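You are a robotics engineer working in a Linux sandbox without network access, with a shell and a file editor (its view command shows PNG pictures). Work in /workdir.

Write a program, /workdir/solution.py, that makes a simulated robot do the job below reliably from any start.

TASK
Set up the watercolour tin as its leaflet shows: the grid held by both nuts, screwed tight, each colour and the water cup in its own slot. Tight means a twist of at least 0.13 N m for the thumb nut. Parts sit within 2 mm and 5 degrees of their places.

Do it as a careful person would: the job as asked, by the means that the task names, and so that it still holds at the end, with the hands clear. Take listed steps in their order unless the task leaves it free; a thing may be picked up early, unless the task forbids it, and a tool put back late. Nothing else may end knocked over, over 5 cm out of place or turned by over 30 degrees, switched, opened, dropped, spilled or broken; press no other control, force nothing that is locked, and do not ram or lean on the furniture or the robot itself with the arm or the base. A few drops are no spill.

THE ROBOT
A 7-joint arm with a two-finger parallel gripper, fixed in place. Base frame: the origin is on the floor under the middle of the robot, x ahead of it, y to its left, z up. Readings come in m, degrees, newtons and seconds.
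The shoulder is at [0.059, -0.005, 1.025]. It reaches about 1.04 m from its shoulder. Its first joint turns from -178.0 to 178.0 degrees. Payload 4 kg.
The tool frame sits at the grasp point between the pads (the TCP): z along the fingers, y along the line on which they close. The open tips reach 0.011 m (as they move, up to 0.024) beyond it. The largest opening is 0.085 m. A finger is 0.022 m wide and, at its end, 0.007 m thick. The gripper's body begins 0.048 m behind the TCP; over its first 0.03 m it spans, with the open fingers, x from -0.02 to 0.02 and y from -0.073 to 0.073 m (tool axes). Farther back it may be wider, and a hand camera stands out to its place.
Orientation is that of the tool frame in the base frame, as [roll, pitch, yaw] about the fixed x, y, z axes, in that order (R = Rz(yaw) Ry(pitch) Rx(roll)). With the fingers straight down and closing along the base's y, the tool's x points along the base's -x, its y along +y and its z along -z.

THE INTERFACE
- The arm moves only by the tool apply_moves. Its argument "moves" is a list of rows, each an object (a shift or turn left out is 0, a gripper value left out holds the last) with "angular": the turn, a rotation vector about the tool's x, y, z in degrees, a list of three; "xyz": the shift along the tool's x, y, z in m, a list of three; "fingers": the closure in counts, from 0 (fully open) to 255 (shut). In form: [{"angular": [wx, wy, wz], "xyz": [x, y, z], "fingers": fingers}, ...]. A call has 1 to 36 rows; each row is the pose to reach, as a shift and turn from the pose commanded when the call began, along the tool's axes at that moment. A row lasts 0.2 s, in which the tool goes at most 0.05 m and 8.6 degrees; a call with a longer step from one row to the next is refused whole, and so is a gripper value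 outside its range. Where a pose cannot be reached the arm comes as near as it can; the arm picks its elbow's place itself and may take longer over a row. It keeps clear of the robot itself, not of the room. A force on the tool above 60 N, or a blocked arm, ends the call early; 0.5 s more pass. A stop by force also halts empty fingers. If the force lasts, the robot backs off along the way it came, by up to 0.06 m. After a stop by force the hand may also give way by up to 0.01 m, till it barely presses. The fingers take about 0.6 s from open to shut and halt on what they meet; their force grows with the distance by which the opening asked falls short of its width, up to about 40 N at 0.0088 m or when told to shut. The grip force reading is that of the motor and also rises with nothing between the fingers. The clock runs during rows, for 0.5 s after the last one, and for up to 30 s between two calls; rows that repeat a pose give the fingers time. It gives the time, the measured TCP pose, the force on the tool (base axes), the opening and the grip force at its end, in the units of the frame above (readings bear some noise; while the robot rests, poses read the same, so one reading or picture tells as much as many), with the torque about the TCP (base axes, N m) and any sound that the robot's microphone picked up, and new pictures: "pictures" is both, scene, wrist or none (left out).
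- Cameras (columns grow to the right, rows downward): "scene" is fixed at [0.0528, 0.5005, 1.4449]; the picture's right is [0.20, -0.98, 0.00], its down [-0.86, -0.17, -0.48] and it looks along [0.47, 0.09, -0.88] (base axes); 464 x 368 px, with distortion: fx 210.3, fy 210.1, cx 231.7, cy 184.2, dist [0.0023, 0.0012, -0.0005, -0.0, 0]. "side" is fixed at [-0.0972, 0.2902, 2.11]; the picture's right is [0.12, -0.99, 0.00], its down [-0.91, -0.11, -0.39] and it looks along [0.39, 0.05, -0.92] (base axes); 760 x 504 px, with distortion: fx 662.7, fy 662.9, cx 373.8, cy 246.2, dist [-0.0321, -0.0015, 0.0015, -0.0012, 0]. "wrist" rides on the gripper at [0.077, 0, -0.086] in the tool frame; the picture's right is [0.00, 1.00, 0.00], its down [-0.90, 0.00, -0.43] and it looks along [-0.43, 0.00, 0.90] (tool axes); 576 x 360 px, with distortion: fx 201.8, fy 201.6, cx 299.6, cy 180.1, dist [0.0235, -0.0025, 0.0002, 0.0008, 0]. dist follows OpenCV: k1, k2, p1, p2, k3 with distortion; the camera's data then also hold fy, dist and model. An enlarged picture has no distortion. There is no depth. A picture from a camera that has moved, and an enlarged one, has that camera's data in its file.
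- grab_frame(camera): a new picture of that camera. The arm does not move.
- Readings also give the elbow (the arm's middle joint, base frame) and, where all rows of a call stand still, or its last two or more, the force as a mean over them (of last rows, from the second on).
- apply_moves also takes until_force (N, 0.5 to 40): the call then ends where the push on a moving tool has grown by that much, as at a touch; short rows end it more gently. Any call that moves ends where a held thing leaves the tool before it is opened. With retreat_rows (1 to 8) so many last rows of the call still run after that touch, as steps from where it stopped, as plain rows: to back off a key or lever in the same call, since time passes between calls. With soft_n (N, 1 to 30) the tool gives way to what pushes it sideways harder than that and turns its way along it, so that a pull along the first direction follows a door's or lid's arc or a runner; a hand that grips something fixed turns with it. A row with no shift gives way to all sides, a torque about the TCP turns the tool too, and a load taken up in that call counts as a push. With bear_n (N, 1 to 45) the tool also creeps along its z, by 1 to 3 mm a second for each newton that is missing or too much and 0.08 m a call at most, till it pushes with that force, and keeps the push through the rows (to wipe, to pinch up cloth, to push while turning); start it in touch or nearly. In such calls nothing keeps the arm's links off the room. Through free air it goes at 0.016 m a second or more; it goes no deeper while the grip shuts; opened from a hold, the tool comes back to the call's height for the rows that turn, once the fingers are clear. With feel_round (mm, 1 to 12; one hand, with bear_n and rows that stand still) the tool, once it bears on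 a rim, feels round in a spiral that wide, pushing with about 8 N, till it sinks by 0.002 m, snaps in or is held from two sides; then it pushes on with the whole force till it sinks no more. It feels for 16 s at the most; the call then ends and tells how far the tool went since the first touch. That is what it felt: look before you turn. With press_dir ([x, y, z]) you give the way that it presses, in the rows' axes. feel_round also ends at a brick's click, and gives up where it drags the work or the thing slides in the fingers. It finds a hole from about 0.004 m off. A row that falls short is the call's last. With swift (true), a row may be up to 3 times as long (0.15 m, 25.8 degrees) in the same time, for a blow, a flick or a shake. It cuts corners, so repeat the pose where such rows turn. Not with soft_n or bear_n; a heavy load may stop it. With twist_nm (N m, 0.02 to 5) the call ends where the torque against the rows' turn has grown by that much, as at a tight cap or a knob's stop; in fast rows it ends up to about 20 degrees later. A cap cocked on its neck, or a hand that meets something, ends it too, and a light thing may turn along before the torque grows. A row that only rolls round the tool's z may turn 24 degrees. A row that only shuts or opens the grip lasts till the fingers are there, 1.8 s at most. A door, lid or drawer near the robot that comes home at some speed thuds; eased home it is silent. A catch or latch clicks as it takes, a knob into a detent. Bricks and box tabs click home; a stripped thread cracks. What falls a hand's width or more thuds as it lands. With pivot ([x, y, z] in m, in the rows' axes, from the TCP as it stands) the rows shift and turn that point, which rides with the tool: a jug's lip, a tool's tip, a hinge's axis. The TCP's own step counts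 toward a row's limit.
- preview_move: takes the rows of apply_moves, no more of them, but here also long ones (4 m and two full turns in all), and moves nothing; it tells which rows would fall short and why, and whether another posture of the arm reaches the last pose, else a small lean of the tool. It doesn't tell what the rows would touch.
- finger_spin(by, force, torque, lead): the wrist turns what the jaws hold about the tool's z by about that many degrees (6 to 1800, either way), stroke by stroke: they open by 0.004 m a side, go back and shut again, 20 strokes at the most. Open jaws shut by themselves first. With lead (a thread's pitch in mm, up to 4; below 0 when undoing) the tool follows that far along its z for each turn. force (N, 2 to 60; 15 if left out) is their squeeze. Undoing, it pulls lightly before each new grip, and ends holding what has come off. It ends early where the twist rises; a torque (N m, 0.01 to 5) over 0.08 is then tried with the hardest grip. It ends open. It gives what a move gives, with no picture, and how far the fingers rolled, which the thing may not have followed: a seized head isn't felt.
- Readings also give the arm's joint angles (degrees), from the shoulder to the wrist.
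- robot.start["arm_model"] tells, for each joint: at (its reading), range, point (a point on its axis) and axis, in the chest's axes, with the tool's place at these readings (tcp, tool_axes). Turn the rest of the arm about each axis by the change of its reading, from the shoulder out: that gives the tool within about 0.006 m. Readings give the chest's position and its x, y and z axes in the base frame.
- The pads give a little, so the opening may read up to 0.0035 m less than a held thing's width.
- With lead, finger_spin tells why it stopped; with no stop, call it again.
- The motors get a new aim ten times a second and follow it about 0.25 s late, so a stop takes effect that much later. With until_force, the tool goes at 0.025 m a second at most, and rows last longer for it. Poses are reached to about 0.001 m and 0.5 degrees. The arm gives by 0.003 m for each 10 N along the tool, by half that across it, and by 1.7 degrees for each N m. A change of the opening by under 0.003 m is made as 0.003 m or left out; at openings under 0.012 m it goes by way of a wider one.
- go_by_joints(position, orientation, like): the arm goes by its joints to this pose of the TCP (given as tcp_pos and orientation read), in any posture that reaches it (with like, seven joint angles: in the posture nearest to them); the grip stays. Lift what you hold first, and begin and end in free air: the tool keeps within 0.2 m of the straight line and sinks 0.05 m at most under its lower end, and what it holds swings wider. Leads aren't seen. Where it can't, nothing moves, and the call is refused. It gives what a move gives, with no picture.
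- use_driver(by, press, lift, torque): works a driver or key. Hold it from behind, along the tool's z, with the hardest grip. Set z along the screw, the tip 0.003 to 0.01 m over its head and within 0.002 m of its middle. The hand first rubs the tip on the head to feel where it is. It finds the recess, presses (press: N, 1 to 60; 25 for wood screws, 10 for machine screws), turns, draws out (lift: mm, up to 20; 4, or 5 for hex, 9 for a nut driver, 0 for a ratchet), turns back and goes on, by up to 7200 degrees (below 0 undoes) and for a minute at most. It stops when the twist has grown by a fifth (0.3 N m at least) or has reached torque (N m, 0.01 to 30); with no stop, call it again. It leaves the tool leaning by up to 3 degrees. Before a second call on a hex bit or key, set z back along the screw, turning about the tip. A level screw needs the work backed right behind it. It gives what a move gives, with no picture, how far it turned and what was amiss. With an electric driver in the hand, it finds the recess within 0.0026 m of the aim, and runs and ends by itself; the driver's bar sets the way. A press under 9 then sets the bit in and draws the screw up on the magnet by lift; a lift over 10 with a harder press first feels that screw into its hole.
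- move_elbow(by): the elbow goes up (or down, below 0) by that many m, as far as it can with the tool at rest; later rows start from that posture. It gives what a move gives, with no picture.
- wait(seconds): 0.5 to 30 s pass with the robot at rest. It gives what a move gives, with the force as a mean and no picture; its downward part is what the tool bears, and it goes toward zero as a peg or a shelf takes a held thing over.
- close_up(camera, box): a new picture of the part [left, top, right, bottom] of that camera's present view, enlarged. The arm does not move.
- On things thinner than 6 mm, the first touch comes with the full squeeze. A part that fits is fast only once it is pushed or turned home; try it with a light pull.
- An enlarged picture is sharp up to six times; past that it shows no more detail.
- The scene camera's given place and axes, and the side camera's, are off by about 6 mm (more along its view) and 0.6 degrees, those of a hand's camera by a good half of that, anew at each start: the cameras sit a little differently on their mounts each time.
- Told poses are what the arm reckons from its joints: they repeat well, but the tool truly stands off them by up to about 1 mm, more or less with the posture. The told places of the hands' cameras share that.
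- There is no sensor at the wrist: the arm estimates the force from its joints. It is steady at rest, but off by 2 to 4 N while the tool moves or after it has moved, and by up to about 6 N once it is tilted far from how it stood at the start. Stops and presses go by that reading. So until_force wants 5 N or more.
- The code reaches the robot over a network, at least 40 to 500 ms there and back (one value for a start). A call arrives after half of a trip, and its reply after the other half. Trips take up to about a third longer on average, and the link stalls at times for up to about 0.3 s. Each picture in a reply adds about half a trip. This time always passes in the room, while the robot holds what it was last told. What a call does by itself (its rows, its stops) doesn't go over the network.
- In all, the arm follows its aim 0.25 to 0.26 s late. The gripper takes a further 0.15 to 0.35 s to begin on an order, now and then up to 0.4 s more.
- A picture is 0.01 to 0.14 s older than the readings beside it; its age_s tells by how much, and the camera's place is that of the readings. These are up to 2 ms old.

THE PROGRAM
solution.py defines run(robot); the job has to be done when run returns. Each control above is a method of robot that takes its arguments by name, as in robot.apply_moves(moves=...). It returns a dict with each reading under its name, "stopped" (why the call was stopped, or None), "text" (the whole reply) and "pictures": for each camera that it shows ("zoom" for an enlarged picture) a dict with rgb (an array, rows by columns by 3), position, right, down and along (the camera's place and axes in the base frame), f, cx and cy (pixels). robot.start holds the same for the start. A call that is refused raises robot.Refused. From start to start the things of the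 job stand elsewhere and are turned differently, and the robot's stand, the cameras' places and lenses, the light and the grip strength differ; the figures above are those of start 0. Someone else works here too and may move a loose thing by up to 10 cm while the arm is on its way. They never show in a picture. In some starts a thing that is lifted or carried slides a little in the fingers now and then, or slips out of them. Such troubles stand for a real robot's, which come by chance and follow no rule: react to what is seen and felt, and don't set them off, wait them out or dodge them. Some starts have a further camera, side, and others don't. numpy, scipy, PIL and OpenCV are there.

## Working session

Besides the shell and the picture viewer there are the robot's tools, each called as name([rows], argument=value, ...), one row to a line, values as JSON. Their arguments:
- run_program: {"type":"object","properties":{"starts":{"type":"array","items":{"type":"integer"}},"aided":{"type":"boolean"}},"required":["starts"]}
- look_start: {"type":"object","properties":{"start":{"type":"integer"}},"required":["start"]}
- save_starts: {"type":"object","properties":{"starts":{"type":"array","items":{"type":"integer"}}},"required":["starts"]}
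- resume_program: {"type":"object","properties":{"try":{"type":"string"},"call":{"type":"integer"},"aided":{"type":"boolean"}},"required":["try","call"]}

Start 0 reads:
time_s: 0.0
tcp_pos: [0.4261, 0.148, 1.0165]
orientation: [179.9, 0.1, -180.0]
ft_force: [0.0, 0.0, 0.0]
wrist_torque: [0.0, 0.0, 0.0]
finger_gap: 0.0852
gripper_force: 0.1
joint angles: [-15.7, 20.8, -51.4, 95.2, 16.9, 72.1, 140.9]
elbow: [0.1971, -0.047, 1.4203]
chest position: [-0.0001, 0.0, 1.0247]
chest axes: [[1.0, 0.0, 0.0], [0.0, 1.0, 0.0], [0.0, 0.0, 1.0]]
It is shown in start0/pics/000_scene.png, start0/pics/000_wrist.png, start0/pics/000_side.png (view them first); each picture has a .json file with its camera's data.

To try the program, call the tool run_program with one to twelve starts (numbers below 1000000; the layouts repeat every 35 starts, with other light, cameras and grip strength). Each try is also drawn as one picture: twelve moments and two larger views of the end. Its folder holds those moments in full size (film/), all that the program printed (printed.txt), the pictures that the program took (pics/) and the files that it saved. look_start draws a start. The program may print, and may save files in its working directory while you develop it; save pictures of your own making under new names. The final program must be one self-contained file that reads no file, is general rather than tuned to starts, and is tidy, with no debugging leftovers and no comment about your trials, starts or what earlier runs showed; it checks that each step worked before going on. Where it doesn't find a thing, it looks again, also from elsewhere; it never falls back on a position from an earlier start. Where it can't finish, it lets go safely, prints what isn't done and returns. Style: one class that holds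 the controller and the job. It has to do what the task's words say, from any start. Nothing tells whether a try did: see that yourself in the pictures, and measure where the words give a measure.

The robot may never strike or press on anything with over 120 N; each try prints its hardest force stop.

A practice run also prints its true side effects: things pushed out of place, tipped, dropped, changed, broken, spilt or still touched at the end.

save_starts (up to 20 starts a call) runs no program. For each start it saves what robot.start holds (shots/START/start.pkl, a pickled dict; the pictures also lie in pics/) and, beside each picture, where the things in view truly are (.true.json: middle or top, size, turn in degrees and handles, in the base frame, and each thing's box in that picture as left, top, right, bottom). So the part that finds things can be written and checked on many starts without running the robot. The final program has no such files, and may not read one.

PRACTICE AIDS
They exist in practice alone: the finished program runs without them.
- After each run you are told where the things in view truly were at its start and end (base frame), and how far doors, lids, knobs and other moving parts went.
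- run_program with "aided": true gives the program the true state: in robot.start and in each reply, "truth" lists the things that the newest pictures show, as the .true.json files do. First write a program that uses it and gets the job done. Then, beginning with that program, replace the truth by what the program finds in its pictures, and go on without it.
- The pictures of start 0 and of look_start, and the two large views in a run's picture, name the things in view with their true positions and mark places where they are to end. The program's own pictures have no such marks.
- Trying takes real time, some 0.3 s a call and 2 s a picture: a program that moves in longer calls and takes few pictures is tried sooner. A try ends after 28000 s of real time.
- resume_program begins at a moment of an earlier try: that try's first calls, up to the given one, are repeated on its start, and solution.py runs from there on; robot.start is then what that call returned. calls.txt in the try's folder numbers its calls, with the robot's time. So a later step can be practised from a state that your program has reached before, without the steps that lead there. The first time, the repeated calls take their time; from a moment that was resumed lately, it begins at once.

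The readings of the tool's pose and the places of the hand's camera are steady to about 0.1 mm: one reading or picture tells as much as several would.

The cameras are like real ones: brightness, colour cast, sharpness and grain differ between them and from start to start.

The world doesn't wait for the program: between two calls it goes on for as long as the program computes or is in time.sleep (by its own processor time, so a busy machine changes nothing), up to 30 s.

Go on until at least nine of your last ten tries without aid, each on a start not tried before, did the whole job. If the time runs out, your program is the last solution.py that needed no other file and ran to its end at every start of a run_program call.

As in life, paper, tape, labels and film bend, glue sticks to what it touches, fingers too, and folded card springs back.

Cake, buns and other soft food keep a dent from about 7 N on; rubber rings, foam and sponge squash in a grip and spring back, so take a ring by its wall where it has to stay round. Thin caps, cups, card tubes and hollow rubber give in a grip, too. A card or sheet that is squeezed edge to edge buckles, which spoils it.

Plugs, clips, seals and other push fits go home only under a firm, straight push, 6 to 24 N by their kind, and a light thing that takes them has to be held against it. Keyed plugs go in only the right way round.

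```bash
cd /workdir; ls -laR . | head -60; cat start0/pics/*.json; nproc; free -g; python3 -c "import cv2, scipy, numpy, sys; print(cv2.__version__, scipy.__version__, numpy.__version__, sys.version)"
```

```text
.:
total 16
drwxr-xr-x  4 agent agent 4096 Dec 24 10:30 .
drwxr-xr-x 22 root  root  4096 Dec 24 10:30 ..
drwxr-xr-x  2 agent agent 4096 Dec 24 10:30 pics
drwxr-xr-x  3 agent agent 4096 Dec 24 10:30 start0

./pics:
total 8
drwxr-xr-x 2 agent agent 4096 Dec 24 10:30 .
drwxr-xr-x 4 agent agent 4096 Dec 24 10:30 ..

./start0:
total 12
drwxr-xr-x 3 agent agent 4096 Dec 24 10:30 .
drwxr-xr-x 4 agent agent 4096 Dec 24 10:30 ..
drwxr-xr-x 2 agent agent 4096 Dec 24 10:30 pics

./start0/pics:
total 1028
drwxr-xr-x 2 agent agent   4096 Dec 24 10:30 .
drwxr-xr-x 3 agent agent   4096 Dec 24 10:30 ..
-rw-r--r-- 1 agent agent    274 Jan  1  1970 000_scene.json
-rw-r--r-- 1 agent agent 244317 Jan  1  1970 000_scene.png
-rw-r--r-- 1 agent agent    276 Jan  1  1970 000_side.json
-rw-r--r-- 1 agent agent 484708 Jan  1  1970 000_side.png
-rw-r--r-- 1 agent agent    273 Jan  1  1970 000_wrist.json
-rw-r--r-- 1 agent agent 296896 Jan  1  1970 000_wrist.png
{"position": [0.0528, 0.5005, 1.4449], "right": [0.1968, -0.9805, 0.0], "down": [-0.8626, -0.1731, -0.4754], "along": [0.4661, 0.0935, -0.8798], "f": 210.3, "cx": 231.7, "cy": 184.2, "fy": 210.1, "dist": [0.0023, 0.0012, -0.0005, -0.0, 0], "model": "radial", "age_s": 0.075}{"position": [-0.0972, 0.2902, 2.11], "right": [0.1227, -0.9924, 0.0], "down": [-0.9133, -0.1129, -0.3913], "along": [0.3884, 0.048, -0.9202], "f": 662.7, "cx": 373.8, "cy": 246.2, "fy": 662.9, "dist": [-0.0321, -0.0015, 0.0015, -0.0012, 0], "model": "radial", "age_s": 0.063}{"position": [0.3493, 0.1485, 1.1024], "right": [-0.0005, 1.0, 0.0002], "down": [0.9027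, 0.0003, 0.4303], "along": [0.4303, 0.0005, -0.9027], "f": 201.8, "cx": 299.6, "cy": 180.1, "fy": 201.6, "dist": [0.0235, -0.0025, 0.0002, 0.0008, 0], "model": "radial", "age_s": 0.038}2
               total        used        free      shared  buff/cache   available
Mem:               3           0           3           0           0           3
Swap:              0           0           0
4.12.0 1.16.1 2.3.5 3.13.15 (main, Aug  5 2026, 12:25:43) [GCC 15.3.0]
```

View /workdir/start0/pics/000_scene.png

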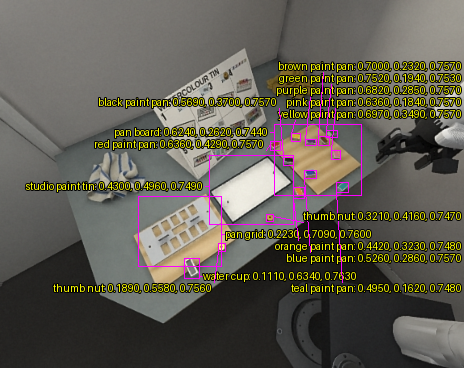

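View /workdir/start0/pics/000_wrist.png

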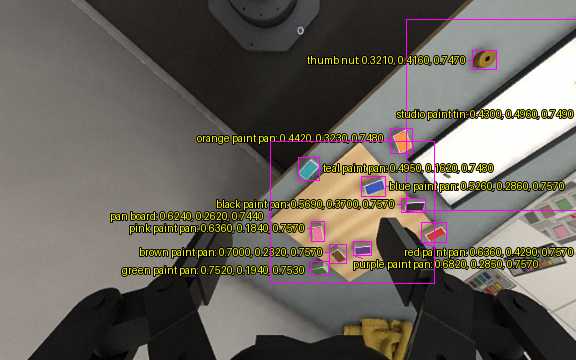

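View /workdir/start0/pics/000_side.png

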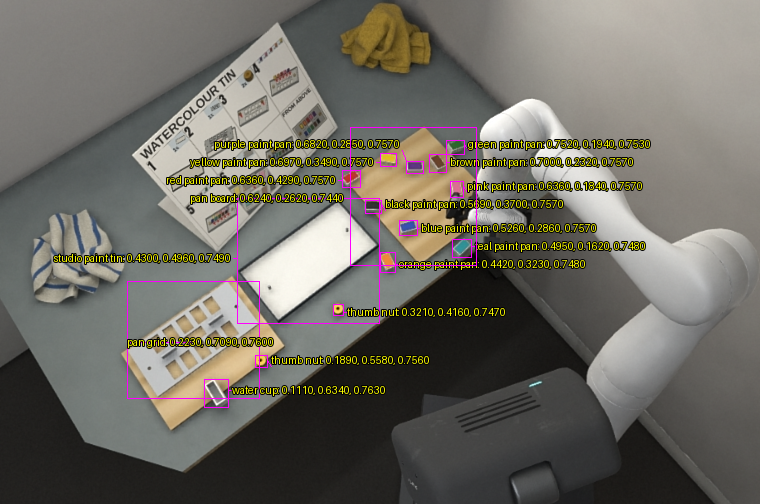

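save_starts(starts=[0,1,2,3,4,5,6,7,8,9,10,11,12,13,14,15,16,17,18,19])

```text
shots/0: start.pkl, pics/000_scene.true.json, pics/000_wrist.true.json, pics/000_side.true.json
shots/1: start.pkl, pics/000_scene.true.json, pics/000_wrist.true.json, pics/000_side.true.json
shots/2: start.pkl, pics/000_scene.true.json, pics/000_wrist.true.json, pics/000_side.true.json
shots/3: start.pkl, pics/000_scene.true.json, pics/000_wrist.true.json, pics/000_side.true.json
shots/4: start.pkl, pics/000_scene.true.json, pics/000_wrist.true.json, pics/000_side.true.json
shots/5: start.pkl, pics/000_scene.true.json, pics/000_wrist.true.json, pics/000_side.true.json
shots/6: start.pkl, pics/000_scene.true.json, pics/000_wrist.true.json, pics/000_side.true.json
shots/7: start.pkl, pics/000_scene.true.json, pics/000_wrist.true.json, pics/000_side.true.json
shots/8: start.pkl, pics/000_scene.true.json, pics/000_wrist.true.json, pics/000_side.true.json
shots/9: start.pkl, pics/000_scene.true.json, pics/000_wrist.true.json, pics/000_side.true.json
shots/10: start.pkl, pics/000_scene.true.json, pics/000_wrist.true.json, pics/000_side.true.json
shots/11: start.pkl, pics/000_scene.true.json, pics/000_wrist.true.json, pics/000_side.true.json
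shots/12: start.pkl, pics/000_scene.true.json, pics/000_wrist.true.json, pics/000_side.true.json
shots/13: start.pkl, pics/000_scene.true.json, pics/000_wrist.true.json, pics/000_side.true.json
shots/14: start.pkl, pics/000_scene.true.json, pics/000_wrist.true.json, pics/000_side.true.json
shots/15: start.pkl, pics/000_scene.true.json, pics/000_wrist.true.json, pics/000_side.true.json
shots/16: start.pkl, pics/000_scene.true.json, pics/000_wrist.true.json, pics/000_side.true.json
shots/17: start.pkl, pics/000_scene.true.json, pics/000_wrist.true.json, pics/000_side.true.json
shots/18: start.pkl, pics/000_scene.true.json, pics/000_wrist.true.json, pics/000_side.true.json
shots/19: start.pkl, pics/000_scene.true.json, pics/000_wrist.true.json, pics/000_side.true.json
```

look_start(start=1)

```text
time_s: 0.0
tcp_pos: [0.4592, 0.0912, 1.0839]
orientation: [180.0, 0.0, -180.0]
ft_force: [0.0, 0.0, 0.0]
wrist_torque: [0.0, 0.0, 0.0]
finger_gap: 0.0852
gripper_force: 0.1
joint angles: [-31.5, 27.1, -70.3, 82.5, 25.5, 87.9, 142.4]
elbow: [0.2139, -0.105, 1.4019]
chest position: [-0.0001, 0.0001, 1.0248]
chest axes: [[1.0, 0.0, 0.0], [0.0, 1.0, 0.0], [0.0, 0.0, 1.0]]
pictures: runs/002_start1/pics/000_scene.png, runs/002_start1/pics/000_wrist.png, runs/002_start1/pics/000_side.png
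```

```bash
cd /workdir; ls -R shots/0 runs; python3 -c "
import pickle, json
s=pickle.load(open('shots/0/start.pkl','rb'))
for k,v in s.items():
    if k=='pictures':
        for c,p in v.items():
            print(c,{a:(b.shape if a=='rgb' else b) for a,b in p.items()})
    else: print(k,':',v)
"; cat shots/0/pics/000_side.true.json
```

```text
runs:
002_start1

runs/002_start1:
pics

runs/002_start1/pics:
000_scene.json
000_scene.png
000_side.json
000_side.png
000_wrist.json
000_wrist.png

shots/0:
pics
start.pkl

shots/0/pics:
000_scene.json
000_scene.png
000_scene.true.json
000_side.json
000_side.png
000_side.true.json
000_wrist.json
000_wrist.png
000_wrist.true.json
stopped : None
text : time_s: 0.0
tcp_pos: [0.4261, 0.148, 1.0165]
orientation: [179.9, 0.1, -180.0]
ft_force: [0.0, 0.0, 0.0]
wrist_torque: [0.0, 0.0, 0.0]
finger_gap: 0.0852
gripper_force: 0.1
joint angles: [-15.7, 20.8, -51.4, 95.2, 16.9, 72.1, 140.9]
elbow: [0.1971, -0.047, 1.4203]
chest position: [-0.0001, 0.0, 1.0247]
chest axes: [[1.0, 0.0, 0.0], [0.0, 1.0, 0.0], [0.0, 0.0, 1.0]]
time_s : 0.0
tcp_pos : [0.4261, 0.148, 1.0165]
orientation : [179.9, 0.1, -180.0]
ft_force : [0.0, 0.0, 0.0]
wrist_torque : [0.0, 0.0, 0.0]
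finger_gap : 0.0852
gripper_force : 0.1
joint angles : [-15.7, 20.8, -51.4, 95.2, 16.9, 72.1, 140.9]
elbow : [0.1971, -0.047, 1.4203]
chest position : [-0.0001, 0.0, 1.0247]
chest axes : [[1.0, 0.0, 0.0], [0.0, 1.0, 0.0], [0.0, 0.0, 1.0]]
scene {'position': array([0.0528, 0.5005, 1.4449]), 'right': array([ 0.1968, -0.9805,  0.    ]), 'down': array([-0.8626, -0.1731, -0.4754]), 'along': array([ 0.4661,  0.0935, -0.8798]), 'f': 210.3, 'cx': 231.7, 'cy': 184.2, 'fy': 210.1, 'dist': array([ 0.0023,  0.0012, -0.0005, -0.    ,  0.    ]), 'model': 'radial', 'age_s': 0.075, 'rgb': (368, 464, 3)}
wrist {'position': array([0.3493, 0.1485, 1.1024]), 'right': array([-5.e-04,  1.e+00,  2.e-04]), 'down': array([9.027e-01, 3.000e-04, 4.303e-01]), 'along': array([ 4.303e-01,  5.000e-04, -9.027e-01]), 'f': 201.8, 'cx': 299.6, 'cy': 180.1, 'fy': 201.6, 'dist': array([ 0.0235, -0.0025,  0.0002,  0.0008,  0.    ]), 'model': 'radial', 'age_s': 0.038, 'rgb': (360, 576, 3)}
side {'position': array([-0.0972,  0.2902,  2.11  ]), 'right': array([ 0.1227, -0.9924,  0.    ]), 'down': array([-0.9133, -0.1129, -0.3913]), 'along': array([ 0.3884,  0.048 , -0.9202]), 'f': 662.7, 'cx': 373.8, 'cy': 246.2, 'fy': 662.9, 'dist': array([-0.0321, -0.0015,  0.0015, -0.0012,  0.    ]), 'model': 'radial', 'age_s': 0.063, 'rgb': (504, 760, 3)}
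arm_model : {'at': [-15.7, 20.76, -51.4, 95.21, 16.91, 72.14, 140.9], 'range': [[-175.0, 175.0], [-126.0, 126.0], [-175.0, 175.0], [2.0, 145.0], [-175.0, 175.0], [-117.0, 117.0], [-175.0, 175.0]], 'point': [[0.06, 0.0, -0.1284], [0.0585, -0.0052, 0.0], [0.1286, -0.0315, 0.1967], [0.197, -0.0466, 0.3952], [0.3476, 0.0837, 0.3334], [0.4257, 0.1475, 0.3011], [0.4259, 0.1478, 0.1336]], 'axis': [[0.0, 0.0, 1.0], [0.2706, 0.9627, 0.0], [-0.3412, 0.0959, -0.9351], [-0.5347, 0.7984, 0.2769], [-0.739, -0.6007, 0.305], [-0.6308, 0.776, 0.0], [-0.0013, -0.001, 1.0]], 'slides': [False, False, False, False, False, False, False], 'tcp': [0.4261, 0.1479, -0.0084], 'tool_axes': [[-1.0, -0.0001, -0.0013], [-0.0001, 1.0, 0.001], [0.0013, 0.001, -1.0]]}
{"time_s": 0.0, "things": [{"name": "studio paint tin", "centre": [0.43, 0.496, 0.749], "size": [0.28, 0.15, 0.018], "yaw": -44.0, "tilt": 0, "foot_top_z": [0.74, 0.758], "box": [237, 198, 379, 323]}, {"name": "pan grid", "centre": [0.223, 0.709, 0.76], "size": [0.25, 0.122, 0.022], "yaw": -45.0, "tilt": 0, "foot_top_z": [0.749, 0.771], "box": [127, 281, 259, 398]}, {"name": "water cup", "centre": [0.111, 0.634, 0.763], "size": [0.05, 0.022, 0.028], "yaw": 41.0, "tilt": 0, "foot_top_z": [0.749, 0.777], "box": [204, 379, 228, 407]}, {"name": "yellow paint pan", "centre": [0.697, 0.349, 0.757], "size": [0.022, 0.036, 0.017], "yaw": 175.0, "tilt": 0, "foot_top_z": [0.749, 0.766], "box": [380, 153, 396, 166]}, {"name": "orange paint pan", "centre": [0.442, 0.323, 0.748], "size": [0.022, 0.036, 0.017], "yaw": -59.0, "tilt": 0, "foot_top_z": [0.74, 0.757], "box": [380, 252, 395, 272]}, {"name": "red paint pan", "centre": [0.636, 0.429, 0.757], "size": [0.022, 0.036, 0.017], "yaw": 42.0, "tilt": 0, "foot_top_z": [0.749, 0.766], "box": [342, 170, 360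, 187]}, {"name": "pink paint pan", "centre": [0.636, 0.184, 0.757], "size": [0.022, 0.036, 0.017], "yaw": 102.0, "tilt": 0, "foot_top_z": [0.749, 0.766], "box": [450, 181, 463, 197]}, {"name": "purple paint pan", "centre": [0.682, 0.285, 0.757], "size": [0.022, 0.036, 0.017], "yaw": 7.0, "tilt": 0, "foot_top_z": [0.749, 0.766], "box": [406, 161, 423, 173]}, {"name": "blue paint pan", "centre": [0.526, 0.286, 0.757], "size": [0.022, 0.036, 0.017], "yaw": -156.0, "tilt": 0, "foot_top_z": [0.749, 0.766], "box": [399, 220, 417, 235]}, {"name": "teal paint pan", "centre": [0.495, 0.162, 0.748], "size": [0.022, 0.036, 0.017], "yaw": -130.0, "tilt": 0, "foot_top_z": [0.74, 0.757], "box": [452, 239, 471, 257]}, {"name": "green paint pan", "centre": [0.752, 0.194, 0.753], "size": [0.022, 0.036, 0.017], "yaw": -142.0, "tilt": 16, "foot_top_z": [0.74, 0.766], "box": [446, 140, 464, 154]}, {"name": "brown paint pan", "centre": [0.7, 0.232, 0.757], "size": [0.022, 0.036, 0.017], "yaw": -53.0, "tilt": 0, "foot_top_z": [0.749, 0.766], "box": [429, 154, 446, 172]}, {"name": "black paint pan", "centre": [0.569, 0.37, 0.757], "size": [0.022, 0.036, 0.017], "yaw": -176.0, "tilt": 0, "foot_top_z": [0.749, 0.766], "box": [365, 200, 381, 213]}, {"name": "thumb nut", "centre": [0.189, 0.558, 0.756], "size": [0.022, 0.022, 0.014], "yaw": 82.0, "tilt": 0, "foot_top_z": [0.749, 0.763], "box": [255, 355, 267, 367]}, {"name": "thumb nut", "centre": [0.321, 0.416, 0.747], "size": [0.022, 0.022, 0.014], "yaw": -171.0, "tilt": 0, "foot_top_z": [0.74, 0.754], "box": [333, 304, 343, 315]}, {"name": "pan board", "centre": [0.624, 0.262, 0.744], "size": [0.24, 0.27, 0.009], "yaw": -45.0, "tilt": 0, "foot_top_z": [0.74, 0.749], "box": [350, 127, 476, 265]}]}
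```

View /workdir/runs/002_start1/pics/000_side.png

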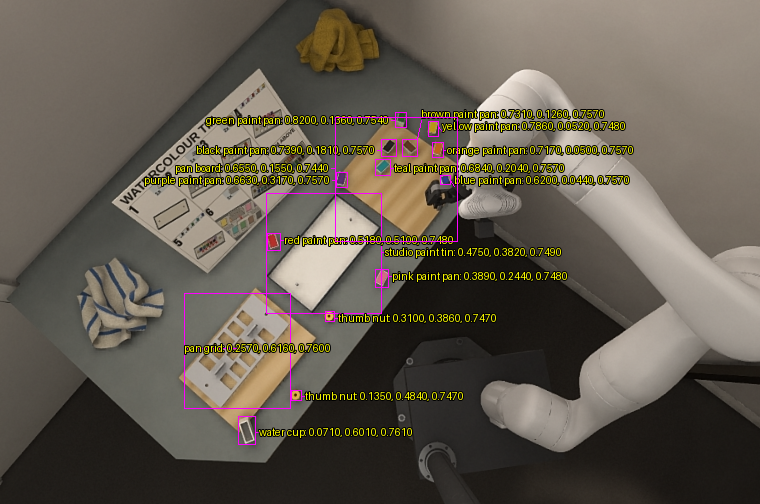

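View /workdir/shots/0/pics/000_side.png

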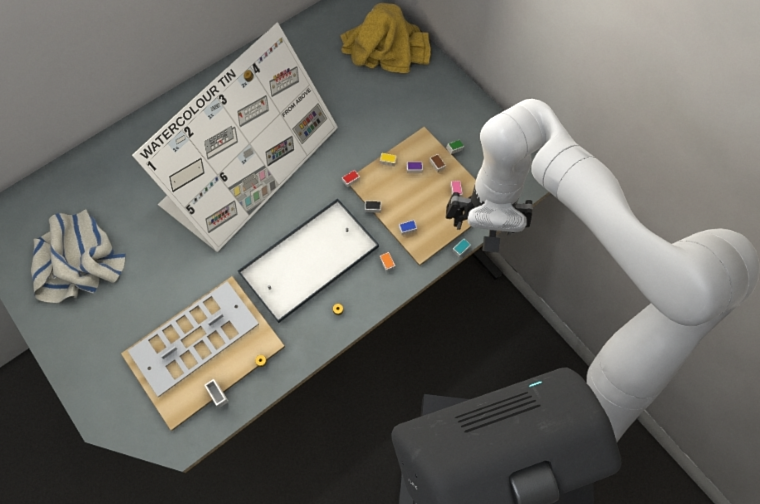

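save_starts(starts=[20,21,22,23,24,25,26,27,28,29,30,31,32,33,34])

```text
shots/20: start.pkl, pics/000_scene.true.json, pics/000_wrist.true.json, pics/000_side.true.json
shots/21: start.pkl, pics/000_scene.true.json, pics/000_wrist.true.json, pics/000_side.true.json
shots/22: start.pkl, pics/000_scene.true.json, pics/000_wrist.true.json, pics/000_side.true.json
shots/23: start.pkl, pics/000_scene.true.json, pics/000_wrist.true.json, pics/000_side.true.json
shots/24: start.pkl, pics/000_scene.true.json, pics/000_wrist.true.json, pics/000_side.true.json
shots/25: start.pkl, pics/000_scene.true.json, pics/000_wrist.true.json, pics/000_side.true.json
shots/26: start.pkl, pics/000_scene.true.json, pics/000_wrist.true.json, pics/000_side.true.json
shots/27: start.pkl, pics/000_scene.true.json, pics/000_wrist.true.json, pics/000_side.true.json
shots/28: start.pkl, pics/000_scene.true.json, pics/000_wrist.true.json, pics/000_side.true.json
shots/29: start.pkl, pics/000_scene.true.json, pics/000_wrist.true.json, pics/000_side.true.json
shots/30: start.pkl, pics/000_scene.true.json, pics/000_wrist.true.json, pics/000_side.true.json
shots/31: start.pkl, pics/000_scene.true.json, pics/000_wrist.true.json, pics/000_side.true.json
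shots/32: start.pkl, pics/000_scene.true.json, pics/000_wrist.true.json, pics/000_side.true.json
shots/33: start.pkl, pics/000_scene.true.json, pics/000_wrist.true.json, pics/000_side.true.json
shots/34: start.pkl, pics/000_scene.true.json, pics/000_wrist.true.json, pics/000_side.true.json
```

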